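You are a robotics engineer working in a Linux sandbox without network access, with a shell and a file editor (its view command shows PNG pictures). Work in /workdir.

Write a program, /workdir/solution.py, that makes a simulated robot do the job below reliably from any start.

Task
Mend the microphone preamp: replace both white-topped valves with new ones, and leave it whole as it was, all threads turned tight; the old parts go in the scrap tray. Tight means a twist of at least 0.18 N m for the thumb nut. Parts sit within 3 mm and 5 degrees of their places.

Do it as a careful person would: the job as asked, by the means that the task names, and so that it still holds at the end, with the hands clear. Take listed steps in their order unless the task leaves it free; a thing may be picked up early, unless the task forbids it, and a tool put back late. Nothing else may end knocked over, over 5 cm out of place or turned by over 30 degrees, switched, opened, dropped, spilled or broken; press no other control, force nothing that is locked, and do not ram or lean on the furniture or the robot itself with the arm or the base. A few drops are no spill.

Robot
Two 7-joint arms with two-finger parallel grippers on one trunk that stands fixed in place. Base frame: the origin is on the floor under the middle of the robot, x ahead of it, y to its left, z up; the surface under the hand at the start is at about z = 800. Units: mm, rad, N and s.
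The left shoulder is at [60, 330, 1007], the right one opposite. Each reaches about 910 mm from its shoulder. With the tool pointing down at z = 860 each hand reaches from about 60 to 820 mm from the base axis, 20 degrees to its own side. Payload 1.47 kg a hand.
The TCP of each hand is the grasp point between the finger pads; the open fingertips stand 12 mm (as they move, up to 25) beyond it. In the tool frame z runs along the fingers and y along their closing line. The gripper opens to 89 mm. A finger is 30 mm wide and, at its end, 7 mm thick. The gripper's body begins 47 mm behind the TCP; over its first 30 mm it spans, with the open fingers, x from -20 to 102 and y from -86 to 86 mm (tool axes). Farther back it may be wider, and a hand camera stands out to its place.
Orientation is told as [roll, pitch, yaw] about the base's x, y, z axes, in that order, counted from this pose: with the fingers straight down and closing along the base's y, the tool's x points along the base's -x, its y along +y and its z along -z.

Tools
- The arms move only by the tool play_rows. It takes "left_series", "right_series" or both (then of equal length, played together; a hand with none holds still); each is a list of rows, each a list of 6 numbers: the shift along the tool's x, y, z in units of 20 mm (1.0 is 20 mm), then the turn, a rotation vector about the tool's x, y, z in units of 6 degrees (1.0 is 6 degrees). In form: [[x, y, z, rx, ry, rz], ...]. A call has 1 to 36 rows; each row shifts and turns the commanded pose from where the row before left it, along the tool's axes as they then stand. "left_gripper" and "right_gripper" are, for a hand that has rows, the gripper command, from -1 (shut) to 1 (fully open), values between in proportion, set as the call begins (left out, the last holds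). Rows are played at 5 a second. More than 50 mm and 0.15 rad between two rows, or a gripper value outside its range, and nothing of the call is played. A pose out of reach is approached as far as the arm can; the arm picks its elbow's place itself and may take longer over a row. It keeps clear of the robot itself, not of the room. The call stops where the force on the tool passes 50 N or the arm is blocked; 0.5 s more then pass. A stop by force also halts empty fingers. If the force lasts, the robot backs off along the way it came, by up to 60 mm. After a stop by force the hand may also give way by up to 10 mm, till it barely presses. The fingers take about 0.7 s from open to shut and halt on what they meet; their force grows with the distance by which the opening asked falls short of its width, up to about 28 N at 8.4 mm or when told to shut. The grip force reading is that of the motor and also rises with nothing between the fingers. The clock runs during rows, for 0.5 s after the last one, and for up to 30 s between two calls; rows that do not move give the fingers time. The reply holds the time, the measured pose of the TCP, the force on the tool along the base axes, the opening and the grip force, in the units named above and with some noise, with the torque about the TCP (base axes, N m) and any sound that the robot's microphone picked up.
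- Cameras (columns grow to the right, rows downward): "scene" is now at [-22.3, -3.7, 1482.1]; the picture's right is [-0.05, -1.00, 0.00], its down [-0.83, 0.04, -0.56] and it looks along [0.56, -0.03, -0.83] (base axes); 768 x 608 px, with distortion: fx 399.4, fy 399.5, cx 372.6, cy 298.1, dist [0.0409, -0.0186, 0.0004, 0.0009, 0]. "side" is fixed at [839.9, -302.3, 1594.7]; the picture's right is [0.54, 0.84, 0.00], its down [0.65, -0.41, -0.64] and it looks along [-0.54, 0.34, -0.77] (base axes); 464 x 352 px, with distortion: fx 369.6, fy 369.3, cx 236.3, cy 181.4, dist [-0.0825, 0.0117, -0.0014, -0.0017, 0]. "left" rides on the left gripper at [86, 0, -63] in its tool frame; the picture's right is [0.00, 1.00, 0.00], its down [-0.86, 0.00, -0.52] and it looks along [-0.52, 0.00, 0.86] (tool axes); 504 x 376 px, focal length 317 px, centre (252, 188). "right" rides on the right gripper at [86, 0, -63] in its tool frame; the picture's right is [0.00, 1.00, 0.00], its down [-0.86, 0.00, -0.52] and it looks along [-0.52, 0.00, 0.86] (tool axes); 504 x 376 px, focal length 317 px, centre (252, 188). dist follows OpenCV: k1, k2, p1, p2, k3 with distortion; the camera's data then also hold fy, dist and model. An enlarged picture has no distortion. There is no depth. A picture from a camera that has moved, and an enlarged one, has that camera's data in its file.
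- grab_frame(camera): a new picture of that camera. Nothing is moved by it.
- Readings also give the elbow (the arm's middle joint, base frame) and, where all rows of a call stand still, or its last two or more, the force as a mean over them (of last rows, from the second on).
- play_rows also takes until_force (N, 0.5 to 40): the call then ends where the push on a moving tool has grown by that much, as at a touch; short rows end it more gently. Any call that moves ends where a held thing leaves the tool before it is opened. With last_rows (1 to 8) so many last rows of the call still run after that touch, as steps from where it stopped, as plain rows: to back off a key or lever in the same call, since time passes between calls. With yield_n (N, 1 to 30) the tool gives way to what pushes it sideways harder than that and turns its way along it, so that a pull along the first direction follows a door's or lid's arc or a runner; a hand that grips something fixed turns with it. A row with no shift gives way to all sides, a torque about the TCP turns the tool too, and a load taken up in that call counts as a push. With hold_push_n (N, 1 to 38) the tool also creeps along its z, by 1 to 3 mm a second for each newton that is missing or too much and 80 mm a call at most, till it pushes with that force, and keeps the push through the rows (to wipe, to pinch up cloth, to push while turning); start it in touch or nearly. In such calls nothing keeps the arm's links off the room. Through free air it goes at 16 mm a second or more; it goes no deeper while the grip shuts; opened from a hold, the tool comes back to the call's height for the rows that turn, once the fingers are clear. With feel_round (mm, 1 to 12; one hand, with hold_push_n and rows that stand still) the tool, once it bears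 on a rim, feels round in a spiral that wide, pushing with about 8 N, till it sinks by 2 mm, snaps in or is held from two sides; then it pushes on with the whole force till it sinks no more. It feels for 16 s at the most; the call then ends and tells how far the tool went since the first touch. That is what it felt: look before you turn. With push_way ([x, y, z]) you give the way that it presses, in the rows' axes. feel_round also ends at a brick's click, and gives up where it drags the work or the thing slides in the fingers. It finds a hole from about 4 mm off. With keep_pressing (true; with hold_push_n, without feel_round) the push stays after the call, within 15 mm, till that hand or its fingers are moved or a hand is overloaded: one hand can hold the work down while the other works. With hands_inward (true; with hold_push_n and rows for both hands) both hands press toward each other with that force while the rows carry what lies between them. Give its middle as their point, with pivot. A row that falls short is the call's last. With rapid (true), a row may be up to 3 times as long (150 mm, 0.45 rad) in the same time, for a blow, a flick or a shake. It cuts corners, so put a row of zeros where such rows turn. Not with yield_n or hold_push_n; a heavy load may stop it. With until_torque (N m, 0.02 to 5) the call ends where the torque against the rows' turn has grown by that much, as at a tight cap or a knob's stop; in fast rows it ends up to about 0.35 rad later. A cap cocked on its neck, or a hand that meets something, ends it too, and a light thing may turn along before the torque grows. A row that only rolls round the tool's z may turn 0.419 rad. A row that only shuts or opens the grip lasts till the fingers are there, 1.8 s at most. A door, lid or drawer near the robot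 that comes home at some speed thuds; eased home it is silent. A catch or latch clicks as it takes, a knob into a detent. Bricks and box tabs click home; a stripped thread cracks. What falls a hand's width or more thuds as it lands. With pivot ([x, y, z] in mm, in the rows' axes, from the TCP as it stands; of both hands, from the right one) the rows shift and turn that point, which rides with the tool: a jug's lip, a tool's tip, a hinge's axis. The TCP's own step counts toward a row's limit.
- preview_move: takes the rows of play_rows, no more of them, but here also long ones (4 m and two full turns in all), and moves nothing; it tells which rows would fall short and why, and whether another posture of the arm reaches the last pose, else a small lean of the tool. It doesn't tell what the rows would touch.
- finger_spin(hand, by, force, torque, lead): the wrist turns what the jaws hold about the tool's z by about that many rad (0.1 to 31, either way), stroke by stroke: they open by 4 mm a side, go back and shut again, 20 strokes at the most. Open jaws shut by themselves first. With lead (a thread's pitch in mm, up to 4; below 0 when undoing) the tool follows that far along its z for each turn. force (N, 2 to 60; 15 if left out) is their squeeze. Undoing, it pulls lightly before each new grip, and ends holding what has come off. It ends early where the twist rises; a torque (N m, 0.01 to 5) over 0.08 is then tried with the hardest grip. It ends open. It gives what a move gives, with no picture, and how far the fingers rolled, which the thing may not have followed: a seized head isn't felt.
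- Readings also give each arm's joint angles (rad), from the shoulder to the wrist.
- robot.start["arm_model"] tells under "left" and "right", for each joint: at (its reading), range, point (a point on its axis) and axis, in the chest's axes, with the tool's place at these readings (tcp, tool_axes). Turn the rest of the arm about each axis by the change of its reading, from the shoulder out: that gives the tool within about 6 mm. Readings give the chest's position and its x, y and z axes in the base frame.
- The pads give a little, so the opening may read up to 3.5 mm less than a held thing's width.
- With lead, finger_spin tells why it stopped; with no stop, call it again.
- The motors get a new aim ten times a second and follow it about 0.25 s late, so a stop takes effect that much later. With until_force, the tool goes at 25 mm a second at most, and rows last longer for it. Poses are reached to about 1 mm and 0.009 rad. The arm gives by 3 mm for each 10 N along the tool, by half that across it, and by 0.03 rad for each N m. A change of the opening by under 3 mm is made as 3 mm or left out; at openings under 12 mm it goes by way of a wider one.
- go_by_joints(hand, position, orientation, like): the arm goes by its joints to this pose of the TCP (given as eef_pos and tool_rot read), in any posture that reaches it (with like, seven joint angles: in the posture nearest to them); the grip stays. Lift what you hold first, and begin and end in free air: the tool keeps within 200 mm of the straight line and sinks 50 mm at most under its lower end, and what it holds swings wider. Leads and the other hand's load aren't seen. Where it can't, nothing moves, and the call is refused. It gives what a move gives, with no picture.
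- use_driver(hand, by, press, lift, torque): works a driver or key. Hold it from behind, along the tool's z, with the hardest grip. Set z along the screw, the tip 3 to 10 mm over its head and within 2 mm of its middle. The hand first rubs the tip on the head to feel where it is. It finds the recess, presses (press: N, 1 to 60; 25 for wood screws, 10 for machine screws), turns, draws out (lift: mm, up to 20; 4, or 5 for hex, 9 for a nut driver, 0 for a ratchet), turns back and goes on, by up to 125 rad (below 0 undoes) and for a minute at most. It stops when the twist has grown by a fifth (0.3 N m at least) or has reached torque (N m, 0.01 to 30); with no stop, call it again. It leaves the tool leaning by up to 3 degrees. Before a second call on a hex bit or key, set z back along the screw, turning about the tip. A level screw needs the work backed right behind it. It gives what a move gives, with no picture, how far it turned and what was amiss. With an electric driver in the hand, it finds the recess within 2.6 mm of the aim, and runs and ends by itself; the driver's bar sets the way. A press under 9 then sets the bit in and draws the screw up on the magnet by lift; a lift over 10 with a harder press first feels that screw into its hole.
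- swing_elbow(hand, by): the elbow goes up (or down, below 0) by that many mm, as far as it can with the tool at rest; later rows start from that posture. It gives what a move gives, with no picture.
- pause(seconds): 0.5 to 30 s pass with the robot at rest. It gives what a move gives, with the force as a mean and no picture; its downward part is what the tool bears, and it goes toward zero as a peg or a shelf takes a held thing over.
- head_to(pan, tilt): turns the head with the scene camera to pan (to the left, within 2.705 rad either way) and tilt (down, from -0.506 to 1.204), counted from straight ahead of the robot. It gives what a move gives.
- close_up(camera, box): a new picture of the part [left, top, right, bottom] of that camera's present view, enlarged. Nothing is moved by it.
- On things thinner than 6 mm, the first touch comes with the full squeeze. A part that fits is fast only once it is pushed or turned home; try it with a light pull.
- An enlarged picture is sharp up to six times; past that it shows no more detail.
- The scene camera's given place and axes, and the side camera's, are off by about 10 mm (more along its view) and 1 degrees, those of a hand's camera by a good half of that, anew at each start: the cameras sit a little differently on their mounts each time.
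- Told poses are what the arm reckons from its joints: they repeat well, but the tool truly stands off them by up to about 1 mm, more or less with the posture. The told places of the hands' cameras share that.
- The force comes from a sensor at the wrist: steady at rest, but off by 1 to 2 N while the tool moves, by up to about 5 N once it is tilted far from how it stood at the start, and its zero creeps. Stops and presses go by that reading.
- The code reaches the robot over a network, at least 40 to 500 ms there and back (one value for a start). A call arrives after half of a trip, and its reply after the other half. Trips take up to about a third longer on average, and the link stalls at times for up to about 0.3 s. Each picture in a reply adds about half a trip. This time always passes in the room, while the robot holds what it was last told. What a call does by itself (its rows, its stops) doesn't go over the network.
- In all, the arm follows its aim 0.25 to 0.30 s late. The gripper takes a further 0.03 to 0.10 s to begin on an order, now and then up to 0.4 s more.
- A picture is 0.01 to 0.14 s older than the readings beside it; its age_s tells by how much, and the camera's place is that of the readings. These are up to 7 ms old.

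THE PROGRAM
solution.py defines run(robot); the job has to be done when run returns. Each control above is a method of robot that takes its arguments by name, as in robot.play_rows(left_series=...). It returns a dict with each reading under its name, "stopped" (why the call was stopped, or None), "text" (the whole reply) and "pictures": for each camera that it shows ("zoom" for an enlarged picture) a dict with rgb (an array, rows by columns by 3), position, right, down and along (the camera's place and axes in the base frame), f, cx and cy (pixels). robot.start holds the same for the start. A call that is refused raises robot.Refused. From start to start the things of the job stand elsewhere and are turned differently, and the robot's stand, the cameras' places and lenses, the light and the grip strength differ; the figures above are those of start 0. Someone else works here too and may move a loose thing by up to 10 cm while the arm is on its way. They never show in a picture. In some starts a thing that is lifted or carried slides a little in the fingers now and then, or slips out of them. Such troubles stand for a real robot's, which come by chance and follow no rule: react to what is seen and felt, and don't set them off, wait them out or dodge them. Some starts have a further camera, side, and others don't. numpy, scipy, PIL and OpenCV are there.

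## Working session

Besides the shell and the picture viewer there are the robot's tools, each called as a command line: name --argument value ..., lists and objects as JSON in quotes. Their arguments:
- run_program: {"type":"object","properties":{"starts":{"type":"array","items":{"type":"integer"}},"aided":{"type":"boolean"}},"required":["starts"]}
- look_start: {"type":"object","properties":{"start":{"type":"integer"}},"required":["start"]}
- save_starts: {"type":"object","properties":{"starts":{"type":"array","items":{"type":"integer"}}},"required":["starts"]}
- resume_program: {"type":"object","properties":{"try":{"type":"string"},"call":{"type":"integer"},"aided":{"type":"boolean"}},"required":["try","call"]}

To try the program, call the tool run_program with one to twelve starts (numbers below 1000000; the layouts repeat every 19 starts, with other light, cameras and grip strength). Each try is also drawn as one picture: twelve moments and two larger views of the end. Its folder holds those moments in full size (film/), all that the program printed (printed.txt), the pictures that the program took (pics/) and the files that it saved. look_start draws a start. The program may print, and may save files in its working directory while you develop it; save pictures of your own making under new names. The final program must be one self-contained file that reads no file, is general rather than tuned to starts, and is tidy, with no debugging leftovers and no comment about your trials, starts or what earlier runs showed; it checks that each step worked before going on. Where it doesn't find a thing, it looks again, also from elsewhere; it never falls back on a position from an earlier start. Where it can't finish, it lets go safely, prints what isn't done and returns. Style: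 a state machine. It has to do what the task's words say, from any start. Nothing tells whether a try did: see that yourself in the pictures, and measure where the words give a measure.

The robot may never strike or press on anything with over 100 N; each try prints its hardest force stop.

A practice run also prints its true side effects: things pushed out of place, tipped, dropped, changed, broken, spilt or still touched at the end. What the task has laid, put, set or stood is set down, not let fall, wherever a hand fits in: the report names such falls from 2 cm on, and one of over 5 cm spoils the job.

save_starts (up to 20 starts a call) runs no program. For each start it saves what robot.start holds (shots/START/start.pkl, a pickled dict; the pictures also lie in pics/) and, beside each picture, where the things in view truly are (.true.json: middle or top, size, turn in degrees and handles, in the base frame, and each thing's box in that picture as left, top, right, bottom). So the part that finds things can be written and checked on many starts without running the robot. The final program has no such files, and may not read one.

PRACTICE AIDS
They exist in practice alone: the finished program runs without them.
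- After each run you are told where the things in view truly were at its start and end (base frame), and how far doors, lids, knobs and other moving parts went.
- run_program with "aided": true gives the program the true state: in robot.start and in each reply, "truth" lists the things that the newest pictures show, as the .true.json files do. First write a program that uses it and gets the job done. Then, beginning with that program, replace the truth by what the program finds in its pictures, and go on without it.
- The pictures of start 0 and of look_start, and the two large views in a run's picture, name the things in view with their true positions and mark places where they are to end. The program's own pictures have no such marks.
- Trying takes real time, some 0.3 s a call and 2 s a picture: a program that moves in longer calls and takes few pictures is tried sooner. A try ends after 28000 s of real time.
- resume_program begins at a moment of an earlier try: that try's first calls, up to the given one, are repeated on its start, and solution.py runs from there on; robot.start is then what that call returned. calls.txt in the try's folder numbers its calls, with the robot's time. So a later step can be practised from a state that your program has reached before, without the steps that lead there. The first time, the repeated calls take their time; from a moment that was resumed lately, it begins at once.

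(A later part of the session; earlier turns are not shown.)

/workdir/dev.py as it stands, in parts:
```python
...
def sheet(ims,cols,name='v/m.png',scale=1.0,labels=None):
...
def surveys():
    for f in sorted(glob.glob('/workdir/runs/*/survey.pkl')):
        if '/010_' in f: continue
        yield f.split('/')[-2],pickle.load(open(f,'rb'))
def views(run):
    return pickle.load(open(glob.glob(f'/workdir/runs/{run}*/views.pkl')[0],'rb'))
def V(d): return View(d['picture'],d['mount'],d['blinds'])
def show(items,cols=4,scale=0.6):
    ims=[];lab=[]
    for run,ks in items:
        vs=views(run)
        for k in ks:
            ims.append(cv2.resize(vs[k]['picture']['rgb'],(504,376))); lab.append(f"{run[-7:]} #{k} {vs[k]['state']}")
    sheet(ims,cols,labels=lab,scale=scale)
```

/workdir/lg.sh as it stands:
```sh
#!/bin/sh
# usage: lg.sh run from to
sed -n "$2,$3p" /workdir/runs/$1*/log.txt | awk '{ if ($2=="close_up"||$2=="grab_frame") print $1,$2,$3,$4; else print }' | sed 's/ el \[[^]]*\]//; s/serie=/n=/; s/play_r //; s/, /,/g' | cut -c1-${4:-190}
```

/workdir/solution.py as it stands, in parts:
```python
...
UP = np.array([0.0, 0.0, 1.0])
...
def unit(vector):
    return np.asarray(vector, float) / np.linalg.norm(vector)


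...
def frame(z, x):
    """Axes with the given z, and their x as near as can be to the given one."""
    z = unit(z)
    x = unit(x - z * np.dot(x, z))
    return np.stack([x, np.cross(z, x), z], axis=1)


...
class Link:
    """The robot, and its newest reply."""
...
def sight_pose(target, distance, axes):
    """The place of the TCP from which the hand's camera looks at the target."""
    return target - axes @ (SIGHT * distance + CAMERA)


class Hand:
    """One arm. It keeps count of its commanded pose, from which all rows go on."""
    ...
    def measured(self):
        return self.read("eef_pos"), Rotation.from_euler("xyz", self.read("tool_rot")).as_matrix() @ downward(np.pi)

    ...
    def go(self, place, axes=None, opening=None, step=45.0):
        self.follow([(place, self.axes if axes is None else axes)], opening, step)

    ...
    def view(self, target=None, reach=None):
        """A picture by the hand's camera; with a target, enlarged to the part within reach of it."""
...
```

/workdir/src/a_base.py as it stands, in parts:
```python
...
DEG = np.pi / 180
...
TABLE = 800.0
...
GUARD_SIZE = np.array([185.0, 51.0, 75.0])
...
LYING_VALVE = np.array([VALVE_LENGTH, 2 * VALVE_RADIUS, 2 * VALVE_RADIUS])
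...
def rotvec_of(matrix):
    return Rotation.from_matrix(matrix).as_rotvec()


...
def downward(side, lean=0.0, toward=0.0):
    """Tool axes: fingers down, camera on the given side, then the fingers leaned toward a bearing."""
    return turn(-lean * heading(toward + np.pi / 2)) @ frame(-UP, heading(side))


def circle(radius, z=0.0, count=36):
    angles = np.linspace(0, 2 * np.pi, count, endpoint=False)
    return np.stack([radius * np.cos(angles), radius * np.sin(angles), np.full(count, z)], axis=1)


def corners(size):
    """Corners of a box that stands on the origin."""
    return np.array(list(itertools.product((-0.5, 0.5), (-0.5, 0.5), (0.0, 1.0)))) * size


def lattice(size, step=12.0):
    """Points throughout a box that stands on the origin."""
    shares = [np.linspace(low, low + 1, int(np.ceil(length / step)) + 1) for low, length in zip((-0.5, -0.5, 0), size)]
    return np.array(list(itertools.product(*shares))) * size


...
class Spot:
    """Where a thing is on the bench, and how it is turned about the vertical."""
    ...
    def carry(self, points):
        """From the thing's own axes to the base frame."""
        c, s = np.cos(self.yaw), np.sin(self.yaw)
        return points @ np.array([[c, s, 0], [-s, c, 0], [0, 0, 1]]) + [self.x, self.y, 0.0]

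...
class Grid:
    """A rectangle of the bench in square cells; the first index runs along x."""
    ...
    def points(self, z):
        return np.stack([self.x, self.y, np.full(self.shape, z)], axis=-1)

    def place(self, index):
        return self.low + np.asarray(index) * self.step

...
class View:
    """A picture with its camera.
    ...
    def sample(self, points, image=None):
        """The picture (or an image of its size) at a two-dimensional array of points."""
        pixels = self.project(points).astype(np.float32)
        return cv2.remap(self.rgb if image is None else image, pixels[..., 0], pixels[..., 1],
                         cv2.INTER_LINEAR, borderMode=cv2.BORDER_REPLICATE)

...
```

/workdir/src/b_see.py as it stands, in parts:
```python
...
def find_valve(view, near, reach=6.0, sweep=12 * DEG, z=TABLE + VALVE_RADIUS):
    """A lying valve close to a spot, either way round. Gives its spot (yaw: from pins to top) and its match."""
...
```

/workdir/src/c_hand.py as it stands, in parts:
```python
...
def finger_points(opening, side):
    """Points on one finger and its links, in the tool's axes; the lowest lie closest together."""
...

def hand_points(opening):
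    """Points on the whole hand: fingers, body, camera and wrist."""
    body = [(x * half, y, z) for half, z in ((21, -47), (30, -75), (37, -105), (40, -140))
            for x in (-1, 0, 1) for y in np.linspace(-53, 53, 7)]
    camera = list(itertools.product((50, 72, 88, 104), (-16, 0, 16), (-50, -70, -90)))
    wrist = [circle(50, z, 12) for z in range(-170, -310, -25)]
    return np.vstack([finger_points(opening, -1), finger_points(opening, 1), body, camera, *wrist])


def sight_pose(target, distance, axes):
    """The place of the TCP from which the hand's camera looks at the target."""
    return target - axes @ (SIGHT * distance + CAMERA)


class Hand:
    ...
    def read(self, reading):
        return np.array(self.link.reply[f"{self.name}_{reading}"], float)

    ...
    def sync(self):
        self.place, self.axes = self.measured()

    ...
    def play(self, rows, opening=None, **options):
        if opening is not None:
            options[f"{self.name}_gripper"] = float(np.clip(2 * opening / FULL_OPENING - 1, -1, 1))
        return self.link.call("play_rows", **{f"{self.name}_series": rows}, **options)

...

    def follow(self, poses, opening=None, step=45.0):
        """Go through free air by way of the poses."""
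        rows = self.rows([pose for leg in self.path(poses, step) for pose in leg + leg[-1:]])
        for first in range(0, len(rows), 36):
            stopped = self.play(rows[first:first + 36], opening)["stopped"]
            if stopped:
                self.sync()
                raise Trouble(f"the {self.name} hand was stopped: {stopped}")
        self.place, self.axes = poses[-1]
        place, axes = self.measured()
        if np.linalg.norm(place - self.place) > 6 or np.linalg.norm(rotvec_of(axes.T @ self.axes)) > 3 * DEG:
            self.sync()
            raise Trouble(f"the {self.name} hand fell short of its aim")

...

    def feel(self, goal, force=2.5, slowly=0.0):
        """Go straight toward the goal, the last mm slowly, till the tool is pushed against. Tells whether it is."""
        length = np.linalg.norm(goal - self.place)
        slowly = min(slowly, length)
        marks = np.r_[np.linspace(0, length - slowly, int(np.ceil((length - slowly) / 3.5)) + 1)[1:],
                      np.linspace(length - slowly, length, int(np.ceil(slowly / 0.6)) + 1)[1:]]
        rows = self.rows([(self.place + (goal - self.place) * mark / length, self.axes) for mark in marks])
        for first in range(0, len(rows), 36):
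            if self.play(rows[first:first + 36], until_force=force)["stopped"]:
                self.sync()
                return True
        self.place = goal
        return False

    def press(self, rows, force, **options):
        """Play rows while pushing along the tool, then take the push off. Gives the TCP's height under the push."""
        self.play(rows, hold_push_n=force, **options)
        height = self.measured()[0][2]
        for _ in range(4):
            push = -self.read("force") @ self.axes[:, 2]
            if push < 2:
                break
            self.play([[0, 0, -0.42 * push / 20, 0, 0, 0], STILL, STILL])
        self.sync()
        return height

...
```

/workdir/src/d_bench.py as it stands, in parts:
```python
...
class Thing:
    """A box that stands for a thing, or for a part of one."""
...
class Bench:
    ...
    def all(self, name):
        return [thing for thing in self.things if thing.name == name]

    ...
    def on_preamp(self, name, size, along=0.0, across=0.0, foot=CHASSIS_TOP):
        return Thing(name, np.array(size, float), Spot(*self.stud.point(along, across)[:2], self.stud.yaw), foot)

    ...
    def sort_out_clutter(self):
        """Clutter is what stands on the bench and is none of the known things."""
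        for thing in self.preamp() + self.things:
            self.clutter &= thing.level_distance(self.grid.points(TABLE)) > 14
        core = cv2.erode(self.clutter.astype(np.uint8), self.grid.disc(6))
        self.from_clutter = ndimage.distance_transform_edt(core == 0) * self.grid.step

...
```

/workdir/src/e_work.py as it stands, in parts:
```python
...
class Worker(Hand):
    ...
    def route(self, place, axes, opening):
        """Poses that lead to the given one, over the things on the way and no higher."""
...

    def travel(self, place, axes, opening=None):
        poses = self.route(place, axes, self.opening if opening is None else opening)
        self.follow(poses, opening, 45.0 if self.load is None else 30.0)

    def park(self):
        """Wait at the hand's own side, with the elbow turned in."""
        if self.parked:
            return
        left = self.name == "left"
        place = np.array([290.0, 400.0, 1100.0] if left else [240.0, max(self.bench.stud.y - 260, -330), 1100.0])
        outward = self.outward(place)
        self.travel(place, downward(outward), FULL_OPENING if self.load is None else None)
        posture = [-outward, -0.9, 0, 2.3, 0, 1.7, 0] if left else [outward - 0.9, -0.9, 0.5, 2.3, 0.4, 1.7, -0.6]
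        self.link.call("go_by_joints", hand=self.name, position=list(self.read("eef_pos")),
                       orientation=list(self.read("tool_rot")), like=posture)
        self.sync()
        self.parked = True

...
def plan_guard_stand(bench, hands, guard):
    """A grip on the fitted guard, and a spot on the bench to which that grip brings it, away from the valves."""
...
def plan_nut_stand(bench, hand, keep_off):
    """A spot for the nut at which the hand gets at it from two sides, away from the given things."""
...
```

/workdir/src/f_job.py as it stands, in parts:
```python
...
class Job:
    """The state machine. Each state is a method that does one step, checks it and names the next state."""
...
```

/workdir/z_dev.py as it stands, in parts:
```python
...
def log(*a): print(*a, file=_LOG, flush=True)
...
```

```bash
cd /workdir && sed -i 's/| cut -c1/| sed "s,stopped in row \\([0-9]*\\) ([a-z]* hand): the force on the tool changed.*,TOUCH\\1,; s/; the commanded.*//" | cut -c1/' lg.sh && n=$(grep -n "== fit_guard" runs/016_start28/log.txt | cut -d: -f1); ./lg.sh 016_start28 $n $((n+42)) 230; echo; grep -n "FAILED" runs/016_start22/log.txt; n=$(grep -n "== fetch_guard" runs/016_start22/log.txt | cut -d: -f1); sed -n "$n,$((n+5))p" runs/016_start22/log.txt | cut -c1-200; echo;  ./lg.sh 016_start19 60 72; grep -o "^[0-9]* \|valvelder[^ ]*\|valveder[^ ]*" runs/016_start19/log.txt | grep -B1 valve | tr '\n' ' ' | cut -c1-900
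```

```text
39 68s l n=8 gripp=1.0 [520.4,7.8,1051.4] w 88.8 F [0.5,-0.4,0.2]   
40 grab_frame left #18
41 70s l n=8 gripp=1.0 [650.4,7.0,1051.3] w 88.8 F [0.2,-0.1,0.3]   
42 grab_frame left #19
43 73s l n=8 gripp=1.0 [771.6,11.0,1050.8] w 88.8 F [0.1,-0.3,0.3]   
44 grab_frame left #20
45 83s l n=9 [643.2,49.8,1012.0] w 88.8 F [0.9,-0.1,0.4]   
46 close_up left #21
47 85s l n=7 [706.0,30.1,1011.6] w 88.8 F [0.8,-0.2,0.0]   
48 close_up left #22
===== unscrew socket None
49 89s l n=11 gripp=0.57 [515.2,-43.5,1016.5] w 70.0 F [-0.3,-0.2,0.2]   
50 close_up left #23
51 92s l n=6 gripp=-0.01 [515.3,-43.2,975.9] w 44.0 F [0.1,-0.2,-0.1]   
52 93s l n=2 [515.3,-43.2,976.0] w 44.0 F [-0.2,0.0,0.0]   
53 94s l n=2 [515.3,-43.2,976.0] w 44.0 F [-0.1,0.0,0.1]   
54 96s l n=7 force=4.0 [514.6,-43.2,955.0] w 44.0 F [-0.2,0.0,0.6]   
55 161s finger l by=-31 lead=-1.0 force=20 [514.8,-44.7,957.6] w 40.5 F [-0.3,0.2,-0.2] -15.359  
56 235s finger l by=-31 lead=-1.0 force=20 [514.9,-44.0,960.7] w 40.5 F [-0.4,0.1,0.1] -15.708  
57 301s finger l by=-31 lead=-1.0 force=20 [515.0,-44.7,967.7] w 26.5 F [-0.5,-0.1,-0.6] -10.838  it has come off its thread and is still held
58 302s l n=4 gripp=-1.0 [515.0,-44.7,967.7] w 26.5 F [-0.4,-0.3,-0.5]   
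59 304s l n=6 force=8.0 [514.8,-44.3,988.6] w 26.5 F [-0.2,0.1,-0.5]   
===== stow_nut socket None
60 308s l n=13 [552.2,65.3,852.1] w 26.5 F [-0.6,0.0,-0.5]   
61 309s l n=2 [552.2,65.0,852.5] w 26.5 F [-0.2,-0.1,-0.4]   
62 312s l n=30 force=2.5 [551.9,64.8,830.1] w 26.5 F [-0.3,-0.1,0.4]   stopped in row 16 (left hand): the force on the tool changed by as much as was asked; the commanded pose now lies on th
63 314s l n=3 gripp=-0.01 [551.9,64.8,830.1] w 43.5 F [-0.2,0.0,0.4]   
64 315s l n=4 [552.7,64.8,870.7] w 43.5 F [-0.4,0.1,0.1]   
===== lift_guard socket None
65 319s l n=11 gripp=0.57 [450.7,-43.5,1016.3] w 69.5 F [-0.4,-0.6,0.2]   
66 close_up left #24
67 322s l n=7 gripp=0.48 [486.3,-43.6,957.2] w 65.5 F [-0.2,-0.6,0.6]   
68 323s l n=2 [486.2,-43.6,957.3] w 65.5 F [-0.1,-0.5,0.6]   
69 324s l n=2 [487.5,-42.9,957.2] w 65.5 F [-0.2,-0.5,0.5]   
70 327s l n=12 force=4.0 [511.0,-42.9,924.2] w 65.5 F [-0.3,-1.0,0.2]   
71 328s l n=4 gripp=-1.0 [510.7,-43.2,924.3] w 50.8 F [-0.8,-0.8,0.4]   
72 331s l n=9 force=10.0 [511.1,-42.9,954.1] w 50.8 F [-0.2,-0.8,-1.4]   
73 332s l n=5 [511.1,-43.2,1022.4] w 50.8 F [-0.5,-0.7,-1.1]   
===== stow_guard socket None
74 338s l n=22 [859.9,114.0,895.6] w 50.8 F [-0.7,-0.8,-1.5]   
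75 339s l n=2 [859.9,114.1,895.9] w 50.8 F [-0.7,-0.9,-1.4]   
76 341s l n=30 force=2.5 [859.7,113.9,878.5] w 50.8 F [-0.6,-0.6,-1.3]   stopped in row 8 (left hand): the force on the tool changed by as much as was asked; the commanded pose now lies on t
77 342s l n=3 gripp=0.48 [859.7,113.9,878.4] w 65.5 F [-0.4,-0.6,0.3]   
78 344s l n=4 [836.5,114.2,910.6] w 65.5 F [-0.1,-0.7,0.6]   
===== inspect socket None
79 348s l n=15 gripp=0.57 [454.6,7.3,1042.1] w 69.5 F [0.6,-0.1,0.3]   
80 close_up left #25
===== choose socket None
===== pull socket -27.0
81 351s l n=14 gripp=0.57 [487.4,-41.7,988.9] w 69.5 F [-0.5,-0.1,-0.3]   
82 close_up left #26
83 354s l n=6 gripp=-0.19 [487.1,-41.9,949.0] w 35.5 F [-0.6,0.1,0.0]   
84 355s l n=2 [487.1,-41.9,949.1] w 35.5 F [-0.8,0.2,-0.2]   
85 356s l n=2 [488.3,-43.5,949.3] w 35.5 F [-0.5,0.1,0.1]   
86 359s l n=12 force=4.0 [488.4,-43.5,908.1] w 35.5 F [-0.2,-0.1,0.2]   
87 360s l n=4 gripp=-1.0 [488.5,-43.6,908.6] w 21.5 F [0.2,-0.6,1.1]   
88 364s l n=16 [488.7,-43.4,931.3] w 21.5 F [-0.5,0.0,-0.4]  heard: pop 
===== scrap socket -27.0
89 369s l n=21 [424.4,72.5,914.4] w 20.8 F [-2.7,-0.4,0.3]   
90 grab_frame left #27
91 371s l n=6 [425.0,72.9,877.8] w 20.8 F [-2.5,-1.2,0.3]   
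92 372s l n=2 [425.1,72.9,878.0] w 20.8 F [-2.6,-1.3,0.4]   
93 377s l n=30 force=2.5 [425.2,72.1,852.6] w 20.8 F [-2.4,-1.0,0.8]   stopped in row 23 (left hand): the force on the tool changed by as much as was asked; the commanded pose now lies on th
94 379s l n=3 gripp=-0.24 [425.2,72.1,852.6] w 33.5 F [-2.6,-1.1,0.5]   
95 380s l n=5 [424.9,47.6,895.9] w 33.5 F [-2.4,-1.1,0.4]   
96 387s l n=25 gripp=0.57 [453.4,71.6,959.9] w 69.5 F [-0.5,0.2,0.0]   
97 close_up left #28
===== choose socket -27.0
===== pull socket 69.0
98 390s l n=10 gripp=0.57 [582.8,-42.6,988.8] w 69.5 F [-0.6,0.1,0.3]   
99 close_up left #29
100 392s l n=6 gripp=-0.19 [583.2,-42.4,949.9] w 35.5 F [-0.6,0.2,0.3]   
101 393s l n=2 [583.1,-42.3,949.7] w 35.5 F [-0.6,0.1,0.3]   
102 394s l n=2 [584.0,-43.4,949.4] w 35.5 F [-0.9,0.0,0.1]   
103 397s l n=12 force=4.0 [584.4,-43.3,907.6] w 35.5 F [-0.6,0.1,0.3]   
104 399s l n=4 gripp=-1.0 [584.4,-43.7,908.1] w 21.5 F [-0.3,-1.6,1.0]   
105 403s l n=16 [584.0,-42.8,930.7] w 21.5 F [-0.5,-0.1,-0.2]  heard: pop 
===== scrap socket 69.0
106 408s l n=23 [484.9,73.2,913.3] w 21.5 F [-2.4,-1.0,0.2]   
107 grab_frame left #30
108 410s l n=6 [484.5,72.9,876.8] w 21.5 F [-2.7,-0.9,0.2]   
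109 411s l n=2 [484.6,72.8,877.0] w 21.5 F [-2.8,-0.8,0.1]   
110 416s l n=30 force=2.5 [484.9,72.0,852.6] w 21.5 F [-2.4,-0.7,1.0]   stopped in row 22 (left hand): the force on the tool changed by as much as was asked; the commanded pose now lies on t
111 418s l n=3 gripp=-0.24 [484.9,72.0,852.6] w 34.5 F [-2.6,-0.9,0.7]   
112 419s l n=5 [484.6,47.4,896.5] w 34.5 F [-2.6,-0.9,0.6]   
113 425s l n=25 gripp=0.57 [454.0,71.6,959.8] w 70.5 F [-0.2,0.2,0.0]   
114 close_up left #31
===== choose socket 69.0
===== pick socket -27.0
115 428s l n=11 gripp=0.57 [681.0,31.7,886.6] w 70.5 F [-0.5,-0.2,0.2]   
116 close_up left #32
117 431s l n=6 gripp=-0.24 [698.9,27.6,858.3] w 34.5 F [-0.7,0.1,0.0]   
118 432s l n=2 [699.2,27.4,858.7] w 34.5 F [-0.5,0.0,0.1]   
119 433s l n=2 [700.4,27.2,856.4] w 34.5 F [-0.7,0.3,0.1]   
120 435s l n=9 force=4.0 [699.8,27.0,827.1] w 34.5 F [-0.5,0.0,0.5]   
121 437s l n=4 gripp=-1.0 [699.8,27.0,827.4] w 20.8 F [-0.5,0.1,0.1]   
122 439s l n=5 [700.2,27.1,851.8] w 20.8 F [-0.6,0.0,0.0]   
===== hand_over socket -27.0
123 444s l n=24 [500.6,41.9,957.9] w 20.8 F [1.3,0.2,-0.6]   
124 445s l n=2 [500.6,41.9,957.9] w 20.8 F [1.3,0.3,-0.5]   
125 446s l n=2 [499.4,42.0,957.9] w 20.8 F [1.1,0.4,-0.2]   
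126 452s r n=23 gripp=-0.01 [500.1,-71.6,1047.4] w 44.5 F [-0.5,-1.2,-0.5]   
127 close_up right #33
128 454s r n=4 [500.5,-32.6,1008.6] w 44.5 F [-0.6,-1.0,-0.3]   
129 455s r n=2 [500.2,-32.4,1008.6] w 44.5 F [-0.6,-1.1,-0.2]   
130 458s r n=13 force=4.0 [499.6,0.6,976.5] w 44.5 F [-0.4,-0.9,-0.2]   
131 460s r n=4 gripp=-1.0 [500.0,0.4,976.5] w 20.8 F [0.3,-0.5,-0.3]   
132 461s l n=3 gripp=-0.1 [499.7,42.3,957.9] w 39.5 F [1.1,0.7,-0.5]   
133 463s l n=6 [500.2,91.5,1007.6] w 39.5 F [1.0,0.2,-0.5]   
134 468s l n=20 gripp=1.0 [288.2,399.1,1101.0] w 88.8 F [-0.5,-0.1,0.2]   
135 470s go_by_ l  [288.2,399.1,1101.0] w 88.8 F [-1.1,0.1,0.3]   
===== insert socket -27.0
136 475s r n=22 [487.9,-43.0,952.7] w 20.8 F [-0.4,-1.0,-0.4]   
137 close_up right #34
138 476s r n=4 [488.0,-47.5,926.0] w 20.8 F [-0.5,-1.1,0.0]   
139 477s r n=2 [488.0,-47.5,926.0] w 20.8 F [-0.3,-1.0,-0.2]   
140 482s r n=30 force=2.5 [487.8,-47.1,915.4] w 20.8 F [-0.5,-0.8,0.5]   stopped in row 21 (right hand): the force on the tool changed by as much as was asked; the commanded pose now lies on
141 483s r n=2 [487.7,-48.0,917.4] w 20.8 F [-0.4,-1.1,-0.3]   
142 484s r n=2 [488.3,-43.9,917.2] w 20.8 F [-0.4,-1.3,-0.1]   
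143 485s r n=2 [487.4,-43.2,918.7] w 20.8 F [-0.4,-1.1,-0.1]   
144 488s r n=9 force=2.5 [488.2,-43.2,915.0] w 20.8 F [-0.3,-1.0,0.7]   stopped in row 9 (right hand): the force on the tool changed by as much as was asked; the commanded pose now lies on t
145 491s r n=13 n=4 [488.3,-43.7,914.1] w 20.8 F [-1.5,-1.4,4.0]   
146 492s r n=3 [487.9,-43.8,914.6] w 20.8 F [0.7,-1.1,2.4]   
147 494s r n=3 [487.8,-43.8,914.8] w 20.8 F [-0.5,-1.3,0.9]   
148 496s r n=10 n=18 n=1 [488.3,-44.0,908.4] w 20.8 F [-2.3,-1.7,19.0]  heard: snap 
149 497s r n=3 [487.9,-43.8,908.5] w 20.8 F [4.6,0.3,3.4]   
150 499s r n=3 [487.8,-43.8,908.5] w 20.8 F [6.6,0.5,-0.2]   
151 500s r n=3 gripp=-0.19 [487.8,-43.8,908.6] w 35.5 F [-0.3,-1.2,-0.1]   
152 502s r n=4 [485.3,-44.3,952.0] w 35.5 F [-0.4,-1.2,-0.2]   
153 504s r n=6 gripp=0.57 [486.7,-44.4,987.3] w 69.5 F [-0.4,-1.3,-0.1]   
154 close_up right #35
===== choose socket -27.0
===== pick socket 69.0
155 508s r n=14 gripp=1.0 [239.1,-303.2,1102.2] w 88.8 F [-0.3,-1.3,-0.2]   
156 509s go_by_ r  [239.1,-303.2,1102.4] w 88.8 F [-0.2,-1.2,-0.3]   
157 515s l n=26 gripp=0.57 [727.4,26.6,883.0] w 69.5 F [0.3,0.0,0.1]   
158 close_up left #36
159 518s l n=6 gripp=-0.24 [748.3,37.9,857.6] w 33.5 F [0.4,0.1,-0.1]   
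160 519s l n=2 [748.3,37.9,857.6] w 33.5 F [0.3,0.1,0.0]   
161 520s l n=2 [747.3,38.0,857.6] w 33.5 F [0.5,0.2,-0.2]   
162 522s l n=8 force=4.0 [752.9,33.8,833.7] w 33.5 F [0.1,0.1,0.4]   
163 524s l n=4 gripp=-1.0 [752.9,33.8,833.7] w 21.2 F [0.0,0.4,0.2]   
164 526s l n=5 [752.9,33.6,858.7] w 21.2 F [0.2,0.1,-0.2]   
===== hand_over socket 69.0
165 529s l n=15 [499.3,48.6,960.2] w 20.8 F [1.1,0.8,-0.7]   
166 530s l n=2 [499.3,48.6,960.2] w 20.8 F [1.2,0.6,-0.5]   
167 532s l n=2 [499.6,49.8,961.1] w 20.8 F [1.4,0.6,-0.2]   
168 537s r n=23 gripp=-0.01 [500.1,-70.2,1047.8] w 44.0 F [-0.7,-1.1,-0.1]   
169 close_up right #37
170 539s r n=4 [500.1,-32.0,1008.5] w 44.0 F [-0.6,-1.3,-0.2]   
171 540s r n=2 [500.3,-32.2,1008.8] w 44.0 F [-0.7,-1.1,-0.1]   
172 543s r n=13 force=4.0 [500.0,0.1,976.7] w 44.0 F [-0.6,-1.3,-0.1]   
173 545s r n=4 gripp=-1.0 [500.2,0.1,976.6] w 20.8 F [0.1,-1.3,0.0]   
174 546s l n=3 gripp=-0.1 [499.6,49.6,960.9] w 40.0 F [1.0,0.6,-0.4]   
175 548s l n=6 [500.4,99.6,1010.5] w 40.0 F [1.2,0.5,-0.3]   
176 554s l n=24 gripp=1.0 [290.8,400.8,1100.6] w 88.8 F [-0.4,0.0,0.1]   
177 556s go_by_ l  [291.2,401.1,1100.8] w 88.8 F [-0.7,0.4,-0.1]   
===== insert socket 69.0
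178 561s r n=22 [583.9,-43.2,953.2] w 20.8 F [-0.4,-1.3,-0.4]   
179 close_up right #38
180 562s r n=4 [583.7,-48.0,926.0] w 20.8 F [-0.2,-1.4,-0.3]   
181 563s r n=2 [583.8,-47.1,926.2] w 20.8 F [-0.4,-1.3,-0.3]   
182 569s r n=30 force=2.5 [584.4,-47.0,914.0] w 20.8 F [-0.2,-1.2,0.3]   stopped in row 24 (right hand): the force on the tool changed by as much as was asked; the commanded pose now lies on
183 570s r n=2 [584.3,-47.1,916.2] w 20.8 F [-0.4,-1.3,-0.5]   
184 571s r n=2 [584.1,-43.1,915.9] w 20.8 F [-0.3,-1.3,-0.4]   
185 572s r n=2 [584.0,-43.0,917.0] w 20.8 F [-0.5,-1.1,-0.5]   
186 574s r n=9 force=2.5 [583.4,-43.2,913.5] w 20.8 F [-0.1,-1.2,0.5]   stopped in row 9 (right hand): the force on the tool changed by as much as was asked; the commanded pose now lies on t
187 578s r n=13 n=4 [584.4,-43.8,912.6] w 20.8 F [-1.2,-1.6,4.6]   
188 579s r n=3 [583.9,-43.7,913.0] w 20.8 F [1.4,-1.4,2.3]   
189 580s r n=3 [583.9,-43.2,913.5] w 20.8 F [-0.6,-2.5,1.2]   
190 583s r n=10 n=18 n=1 [584.5,-44.5,906.7] w 20.8 F [-0.2,-1.7,17.0]  heard: snap 
191 584s r n=3 [584.3,-44.5,906.8] w 20.8 F [4.4,-0.5,6.3]   
192 585s r n=3 [584.2,-44.4,906.8] w 20.8 F [6.5,-0.2,1.4]   
193 587s r n=3 gripp=-0.19 [584.2,-44.5,906.8] w 35.5 F [-0.2,-1.3,-0.1]   
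194 588s r n=4 [582.3,-44.9,949.5] w 35.5 F [-0.2,-1.5,-0.5]   
195 591s r n=6 gripp=0.57 [583.4,-43.4,987.1] w 69.5 F [-0.1,-1.5,-0.5]   
196 close_up right #39
===== choose socket 69.0
===== fetch_guard socket 69.0
197 595s r n=15 gripp=1.0 [241.6,-304.1,1104.3] w 88.8 F [-0.3,-1.2,-0.4]   
198 596s go_by_ r  [241.7,-304.2,1104.3] w 88.8 F [-0.2,-1.4,-0.4]   
199 600s l n=19 gripp=0.57 [797.0,112.5,959.5] w 69.5 F [-0.1,-0.6,0.3]   
200 close_up left #40
201 close_up left #41
202 603s l n=7 gripp=0.48 [833.6,112.2,901.4] w 65.5 F [-0.5,-0.4,0.3]   
203 604s l n=2 [833.5,112.4,901.3] w 65.5 F [-0.5,-0.7,0.3]   
204 605s l n=2 [835.4,112.6,904.7] w 65.5 F [-0.1,-0.4,0.4]   
205 608s l n=12 force=4.0 [859.2,112.0,872.2] w 65.5 F [-0.4,-0.5,0.1]   
206 610s l n=4 gripp=-1.0 [859.1,112.1,871.7] w 50.8 F [-0.1,-1.0,0.3]   

248:FAILED Traceback (most recent call last):
===== fetch_guard socket 69.0
223 683s play_r r serie=15 gripp=1.0 [242.2, -303.2, 1106.3] w 88.8 F [0.1, -0.5, 0.0] el [-130, -203, 1197]   
FAILED Traceback (most recent call last):
  File "solution.py", line 1553, in run
    try: job.run()
         ~~~~~~~^^

56 240s finger l by=-31 lead=-1.0 force=20 [387.4,-44.2,961.7] w 39.2 F [0.0,-0.6,-0.1] -15.708  
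57 313s finger l by=-31 lead=-1.0 force=20 [387.6,-44.0,963.6] w 40.0 F [0.3,-0.3,0.2] -10.437  it turns too hard,or the strokes slip,at about 0.46 N m
58 356s finger l by=-31 lead=-1.0 force=20 [387.8,-44.6,963.4] w 40.8 F [0.1,-0.2,-0.2] -3.037  it turns too hard,or the strokes slip,at about 0.42 N m
59 420s finger l by=-31 lead=-1.0 force=20 [386.9,-43.1,964.5] w 40.8 F [0.4,-0.5,0.2] -7.4  
60 482s finger l by=-31 lead=-1.0 force=20 [387.5,-43.5,970.8] w 26.8 F [0.4,-0.5,-0.6] -7.418  it has come off its thread and is still held
61 484s l n=4 gripp=-1.0 [387.5,-43.5,970.7] w 26.8 F [0.3,-0.5,-0.5]   
62 485s l n=6 force=8.0 [387.2,-43.0,991.1] w 26.8 F [0.2,-0.5,-0.6]   
===== stow_nut socket None
63 490s l n=22 [487.6,32.8,851.3] w 26.8 F [0.3,-0.7,-0.3]   
64 491s l n=2 [488.1,32.9,851.9] w 26.8 F [0.3,-0.7,-0.4]   
65 493s l n=30 force=2.5 [488.3,32.6,845.0] w 26.8 F [0.2,-0.1,0.4]   stopped in row 4 (left hand): the force on the tool changed by as much as was asked; the commanded pose now lies on the 
66 494s l n=2 [487.4,33.4,852.2] w 26.8 F [0.2,-0.6,-0.7]   
FAILED Traceback (most recent call last):sed: can't find label for jump to 'he'
```

```bash
cd /workdir && python -c "
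from dev import *
a=views('016_start23'); b=views('016_start28')
k=len(a)-1; v=V(a[k]); t=a[k]['target']; print(t, [(np.round(s.xy),round(s.yaw/DEG),round(q,2)) for s,q in [find_valve(v,Spot(t[0],t[1],y),8,20*DEG) for y in np.arange(0,180,45)*DEG]])
show([('016_start23',[k-1,k]),('016_start28',range(len(b)-6,len(b)))])"; tail -1 runs/016_start23/log.txt
```

```text
[560.76 -57.35 811.  ] [(array([560., -56.]), 20, np.float64(0.37)), (array([560., -55.]), 34, np.float64(0.37)), (array([555., -67.]), 64, np.float64(0.28)), (array([551., -51.]), -28, np.float64(0.24))]
things [('tray', array([354.7,  69. ]), 0), ('holder', array([528.1, 100.6]), 171), ('valve', array([560.8, -57.4]), 33), ('nut', array([480. ,  49.4]), 0), ('guard', array([720. , -22.6]), 75)]
```

View /workdir/v/m.png

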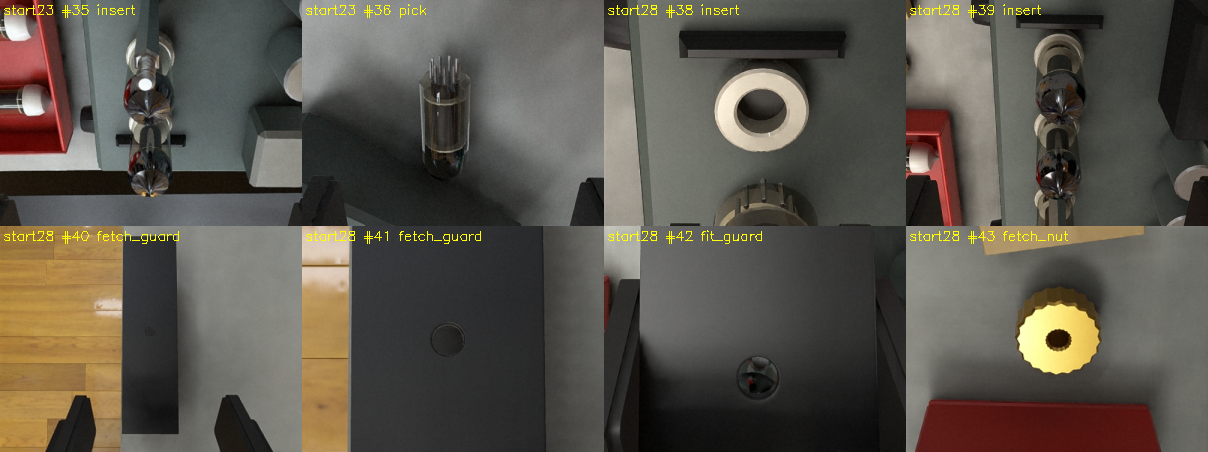

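```bash
cd /workdir && cat > lg.py <<'E'
import sys,glob,re
# usage: lg.py run state [count] [occurrence]   |  lg.py run -N (tail)
L=open(glob.glob(f'/workdir/runs/{sys.argv[1]}*/log.txt')[0]).read().split('\n')
if sys.argv[2][0]=='-':
    e=next((i for i,l in enumerate(L) if l.startswith(('FAILED','things'))),len(L)); L=L[max(0,e+int(sys.argv[2])):e]
elif sys.argv[2].isdigit():
    i=[k for k,l in enumerate(L) if l.startswith(sys.argv[2]+' ')][0]; L=L[i:i+int(sys.argv[3])]
else:
    i=[k for k,l in enumerate(L) if l.startswith('===== '+sys.argv[2])][int(sys.argv[4]) if len(sys.argv)>4 else 0]; L=L[i:i+(int(sys.argv[3]) if len(sys.argv)>3 else 15)]
for l in L:
    w=l.split()
    if len(w)>3 and w[1] in('close_up','grab_frame'): l=' '.join([w[0],w[2][0],w[3]])
    l=re.sub(r' el \[[^]]*\]| \d+s play_r|serie=\d+ |; the commanded.*| socket None|stopped in row \d+ \(\w+ hand\): ','',l).replace(', ',',')
    l=re.sub(r'the force on the tool changed.*','TOUCH',l); l=re.sub(r' +',' ',l)
    print(l[:200])
E
rm lg.sh; python lg.py 016_start28 fit_guard 32; for f in runs/016*/log.txt; do grep " r .* el " $f | grep -o "el \[[^]]*\]" | tr -d 'el[],' | awk '{if($2<m||NR==1){m=$2;a=$0}; if($2>M||NR==1){M=$2;b=$0}} END{print "outer",a,"inner",b}'; done
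```

```text
===== fit_guard socket 69.0
208 l [510.1,-42.3,1021.7] w 50.8 F [-0.7,-0.6,-1.5] 
209 l [509.6,-43.4,948.4] w 50.8 F [-0.5,-1.0,-1.4] 
210 l [510.5,-42.9,950.1] w 50.8 F [-0.5,-0.7,-1.6] 
211 l #42
212 l force=2.5 [509.7,-43.4,924.4] w 50.8 F [-0.3,-2.5,-0.9] TOUCH
213 l gripp=0.48 [509.6,-42.4,924.6] w 65.5 F [-0.6,-0.9,0.5] 
214 l [483.1,-42.7,960.8] w 65.5 F [-0.4,-0.5,0.4] 
===== fetch_nut socket 69.0
215 l gripp=0.57 [551.9,65.6,905.2] w 69.5 F [-0.3,0.0,0.4] 
216 l #43
217 l gripp=-0.01 [551.5,67.5,849.7] w 44.5 F [-0.5,-0.1,0.5] 
218 l [551.6,67.6,849.6] w 44.5 F [-0.4,0.0,0.3] 
219 l [552.5,65.3,849.7] w 44.5 F [-0.6,0.0,0.2] 
220 l force=4.0 [551.9,65.9,828.9] w 44.5 F [-0.8,0.4,0.2] 
221 l gripp=-1.0 [551.9,65.9,829.3] w 26.5 F [-0.2,0.4,0.5] 
222 l [552.0,65.9,848.6] w 26.5 F [-0.8,0.3,-0.8] 
===== screw socket 69.0
223 l [515.1,-43.3,980.7] w 26.5 F [-0.7,0.1,-0.5] 
224 l [515.5,-43.5,975.3] w 26.5 F [-0.6,0.0,-0.2] 
225 l [514.5,-43.0,973.7] w 26.5 F [-0.1,0.0,-0.2] 
226 l force=2.5 [514.4,-43.9,962.1] w 26.5 F [-0.7,-0.4,0.4] TOUCH
227 716s finger l by=31 lead=1.0 force=20 torqu=0.27 [514.6,-42.8,959.8] w 39.2 F [-0.4,-0.1,0.0] 18.85 
228 776s finger l by=31 lead=1.0 force=20 torqu=0.27 [514.7,-43.8,957.2] w 39.2 F [-0.5,0.0,0.3] 15.708 
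229 809s finger l by=31 lead=1.0 force=20 torqu=0.27 [514.6,-43.7,956.7] w 39.5 F [-0.4,-0.1,0.1] 3.176 the twist at the wrist rose to the torque asked for
230 l gripp=-0.01 [514.7,-43.9,956.5] w 43.5 F [-0.3,0.0,-0.1] 
231 l [514.3,-43.5,996.4] w 43.5 F [-0.4,-0.1,0.2] 
===== finish socket 69.0
232 l gripp=1.0 [291.2,400.3,1099.1] w 88.8 F [-0.5,-0.4,0.3] 
233 818s go_by_ l [291.2,399.9,1099.2] w 88.8 F [-0.6,-0.4,0.3] 
things [('tray',array([454.4, 71. ]),0),('holder',array([632.4, 74.5]),10)]

outer  -135 -434 1206 inner  -129 -186 1186
outer  -117 -470 1201 inner  39 -82 1172
outer  -136 -428 1208 inner  -93 -126 1160
outer  -117 -474 1198 inner  161 -105 1174
```

```bash
cd /workdir && cat >> dev.py <<'E'
def rebuild(run):
    vs=views(run); S=[d for d in vs if d['state']=='survey']
    class R: start=pickle.load(open('/workdir/shots/19/start.pkl','rb'))
    j=Job(R()); b=j.bench; b.stud=Spot(*S[0]['stud']); c=b.read([V(d) for d in S if d['target'] is None][:5])
    for d in S:
        if d['target'] is not None:
            sp=min(c,key=lambda s:np.linalg.norm(s.xy-d['target'][:2])); sp,q=find_valve(V(d),sp,8,20*DEG)
            if q>0.45 and len(b.all('valve'))<2: b.things.append(Thing('valve',LYING_VALVE,sp))
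    b.sort_out_clutter(); return j
E
python -c "
from dev import *
j=rebuild('016_start19'); b=j.bench
g=b.on_preamp('guard',GUARD_SIZE); b.things.append(replace(g,spot=plan_guard_stand(b,j.hands,g)[1],foot=TABLE))
sp,side=plan_nut_stand(b,j.left,b.all('valve')+b.all('guard')); print(sp,side/DEG)
A=downward(side); p=np.array([488.3,32.6,845]); P=(g.corners()-p)@A; print(P[P[:,2]<-50])
"
```

```text
Spot(x=np.float64(488.0), y=np.float64(32.77156776826553), yaw=0.0) 55.21533492420251
[[-193.42 -100.84  -82.  ]
 [-151.53 -129.93  -82.  ]
 [ -87.88   51.1   -82.  ]
 [ -45.99   22.01  -82.  ]]
```

```bash
cd /workdir && cat src/[a-e]_*.py > solution.py && cat >> solution.py <<'E'

import pickle
def run(robot):
    link=Link(robot); L,R=Hand(link,'left'),Hand(link,'right'); out=[]
    L.go(np.array([480.,150,1080]),downward(0),34)
    z=unit([0,1,-0.9]); A=frame(z,-UP)
    R.go(sight_pose(np.array([480.,150,1160]),330,A),A)
    for s in (0,90):
        L.go(L.place,downward(s*DEG)); out.append((R.view().picture,L.measured(),L.opening))
    pickle.dump(out,open('grip.pkl','wb'))
E
```

```text
(no output)
```

run_program --starts '[28]' --aided true

```text
start 28: the program ran to its end; ended at 20 s after 7 calls; force stops 0; side effects: none; picture: runs/017_start28/film.png
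truly, at the start (base frame, mm): microphone preamp middle [515.0, -69.0, 869.0], turned 180.0 degrees; valve guard middle [515.0, -44.0, 889.0], turned 180.0 degrees; silver-topped valve middle [682.0, 31.0, 810.0], turned -105.0 degrees; silver-topped valve middle [744.0, 12.0, 811.0], turned -130.0 degrees; thumb nut middle [515.0, -44.0, 934.0], turned 180.0 degrees; scrap tray top [455.0, 70.0, 803.0], turned 180.0 degrees; scrap tray middle [455.0, 70.0, 815.0], turned 180.0 degrees; soldering iron middle [452.0, -302.0, 841.0], turned -90.0 degrees; soldering iron cord middle [397.0, -270.0, 809.0]; soldering iron rest middle [450.0, -300.0, 825.0], turned -90.0 degrees
truly, at the end (base frame, mm): microphone preamp middle [515.0, -69.0, 869.0], turned 180.0 degrees; valve guard middle [515.0, -44.0, 889.0], turned 180.0 degrees; silver-topped valve middle [682.0, 31.0, 810.0], turned -105.0 degrees; silver-topped valve middle [744.0, 12.0, 811.0], turned -130.0 degrees; thumb nut middle [515.0, -44.0, 934.0], turned 180.0 degrees; scrap tray top [455.0, 70.0, 803.0], turned 180.0 degrees; scrap tray middle [455.0, 70.0, 815.0], turned 180.0 degrees; valve holder middle [633.0, 73.0, 808.0], turned -170.0 degrees; circuit board middle [610.0, -220.0, 850.0], turned 180.0 degrees
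```

```bash
cd /workdir && cat > t2.py <<'E'
from dev import *
ims=[]
for k,(pic,(p,A),w) in enumerate(pickle.load(open(glob.glob('runs/017*/grip.pkl')[0],'rb'))):
    v=View(pic); a,z=np.meshgrid(np.arange(-120,120,0.5),np.arange(-240,40,0.5))
    P=np.stack([a,0*a,z] if k==0 else [0*a,a,z],-1); im=np.ascontiguousarray(v.sample(P@A.T+p))
    for t in range(0,560,40): im[t]=im[t]*0.5+[0,128,0]
    for t in range(0,480,40): im[:,t]=im[:,t]*0.5+[0,128,0]
    for q in hand_points(w): cv2.circle(im,(int((q[k]+120)*2),int((q[2]+240)*2)),1,(255,0,0),-1)
    ims.append(im)
sheet(ims,2)
E
python t2.py
```

```text
(no output)
```

View /workdir/v/m.png

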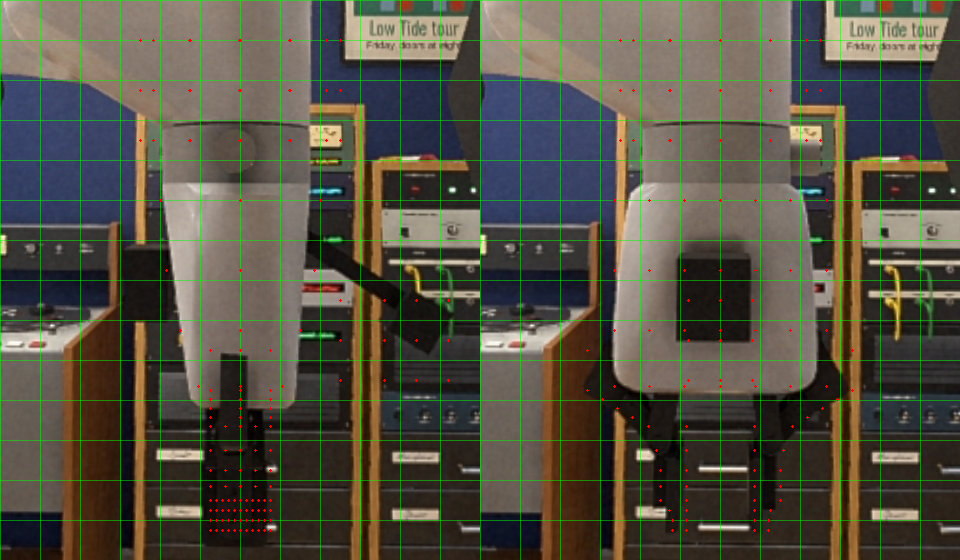

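```bash
cd /workdir && python - <<'E'
c=open('src/c_hand.py').read()
i=c.index('def hand_points'); j=c.index('def sight_pose')
c=c[:i]+'''def body_points():
    """Points on the gripper's body, the box on its back, the camera with its bracket, and the wrist."""
    boxes = [((48, 108, 33), 0, -80), ((72, 106, 70), 0, -150), ((30, 40, 42), -48, -119),
             ((36, 36, 45), 88, -95), ((40, 20, 40), 55, -125)]
    return np.vstack([lattice(np.array(size), 14) + (x, 0, z) for size, x, z in boxes]
                     + [circle(50, z, 16) for z in range(-165, -310, -20)])


BODY_POINTS = body_points()


def hand_points(opening):
    return np.vstack([finger_points(opening, -1), finger_points(opening, 1), BODY_POINTS])


'''+c[j:]
i=c.index('    def feel('); j=c.index('    def press(')
c=c[:i]+'''    def creep(self, goal, force, slowly):
        length = np.linalg.norm(goal - self.place)
        slowly = min(slowly, length)
        marks = np.r_[np.linspace(0, length - slowly, int(np.ceil((length - slowly) / 3.5)) + 1)[1:],
                      np.linspace(length - slowly, length, int(np.ceil(slowly / 0.6)) + 1)[1:]]
        rows = self.rows([(self.place + (goal - self.place) * mark / length, self.axes) for mark in marks])
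        for first in range(0, len(rows), 36):
            if self.play(rows[first:first + 36], until_force=force)["stopped"]:
                self.sync()
                return True
        self.place = goal
        return False

    def feel(self, goal, force=2.5, slowly=0.0):
        """Go straight toward the goal, the last mm slowly, till the tool is pushed against. Tells whether it is.

        The force reading jumps at times, so a touch counts only if it comes again at the same place."""
        way, touched_at = unit(goal - self.place), None
        while self.creep(goal, force, slowly):
            if touched_at is not None and (self.place - touched_at) @ way < 1.0:
                return True
            if (goal - self.place) @ way < 1.5:
                return False
            touched_at, slowly = self.place, np.inf
        return False

'''+c[j:]
c=c.replace('''    def follow(self, poses, opening=None, step=45.0):
        """Go through free air by way of the poses."""''','''    def follow(self, poses, opening=None, step=45.0, slack=1.0):
        """Go through free air by way of the poses."""''')
c=c.replace('''        if np.linalg.norm(place - self.place) > 6 or np.linalg.norm(rotvec_of(axes.T @ self.axes)) > 3 * DEG:''','''        if np.linalg.norm(place - self.place) > 6 * slack or np.linalg.norm(rotvec_of(axes.T @ self.axes)) > 3 * DEG * slack:''')
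open('src/c_hand.py','w').write(c)
e=open('src/e_work.py').read()
e=e.replace('''    def travel(self, place, axes, opening=None):
        poses = self.route(place, axes, self.opening if opening is None else opening)
        self.follow(poses, opening, 45.0 if self.load is None else 30.0)''','''    def travel(self, place, axes, opening=None, slack=1.0):
        poses = self.route(place, axes, self.opening if opening is None else opening)
        self.follow(poses, opening, 45.0 if self.load is None else 30.0, slack)''')
e=e.replace('''FULL_OPENING if self.load is None else None)
        posture''','''FULL_OPENING if self.load is None else None, slack=10)
        posture''')
open('src/e_work.py','w').write(e)
E
cat > t3.py <<'E'
from dev import *
def lying_views():
    for n,d in surveys():
        m,xy=d['cal']['left']; vs=[t for t in d['truth'].values() if 'topped valve' in t['name'] and t.get('tilt',0)>45]
        for k,p in d['views']:
            if k[0] in 'vw': yield n[-2:]+k,View(p,m),np.array(vs[int(k[1])]['centre'],float)
    for f in sorted(glob.glob('runs/*/views.pkl')):
        for k,d in enumerate(pickle.load(open(f,'rb'))):
            if d['state'] in('survey','pick') and d['target'] is not None and d['truth']:
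                c=[np.array(t['centre'],float) for t in d['truth'] if 'silver-topped' in t['name'] and 'centre' in t and t.get('tilt',0)>45 and np.linalg.norm(t['centre']-d['target'])<12]
                if c: yield f[5:8]+f.split('/')[1][9:]+f'#{k}',V(d),c[0]
if __name__=='__main__':
    out=[]
    for n,v,c in lying_views():
        r=sorted([find_valve(v,Spot(c[0],c[1],y),2,15*DEG) for y in np.arange(0,180,30)*DEG],key=lambda a:-a[1])
        out.append((n,v,c,r[0][0]))
    pickle.dump(out,open('lying.pkl','wb'))
    g=Grid((-36,-16),(36,16),0.5)
    sheet([np.clip(v.sample(f.carry(g.points(811)))[::-1,::-1]*1.4,0,255) for n,v,c,f in out],19,labels=[i for i in range(len(out))]); print(len(out))
E
python t3.py
```

```text
61
```

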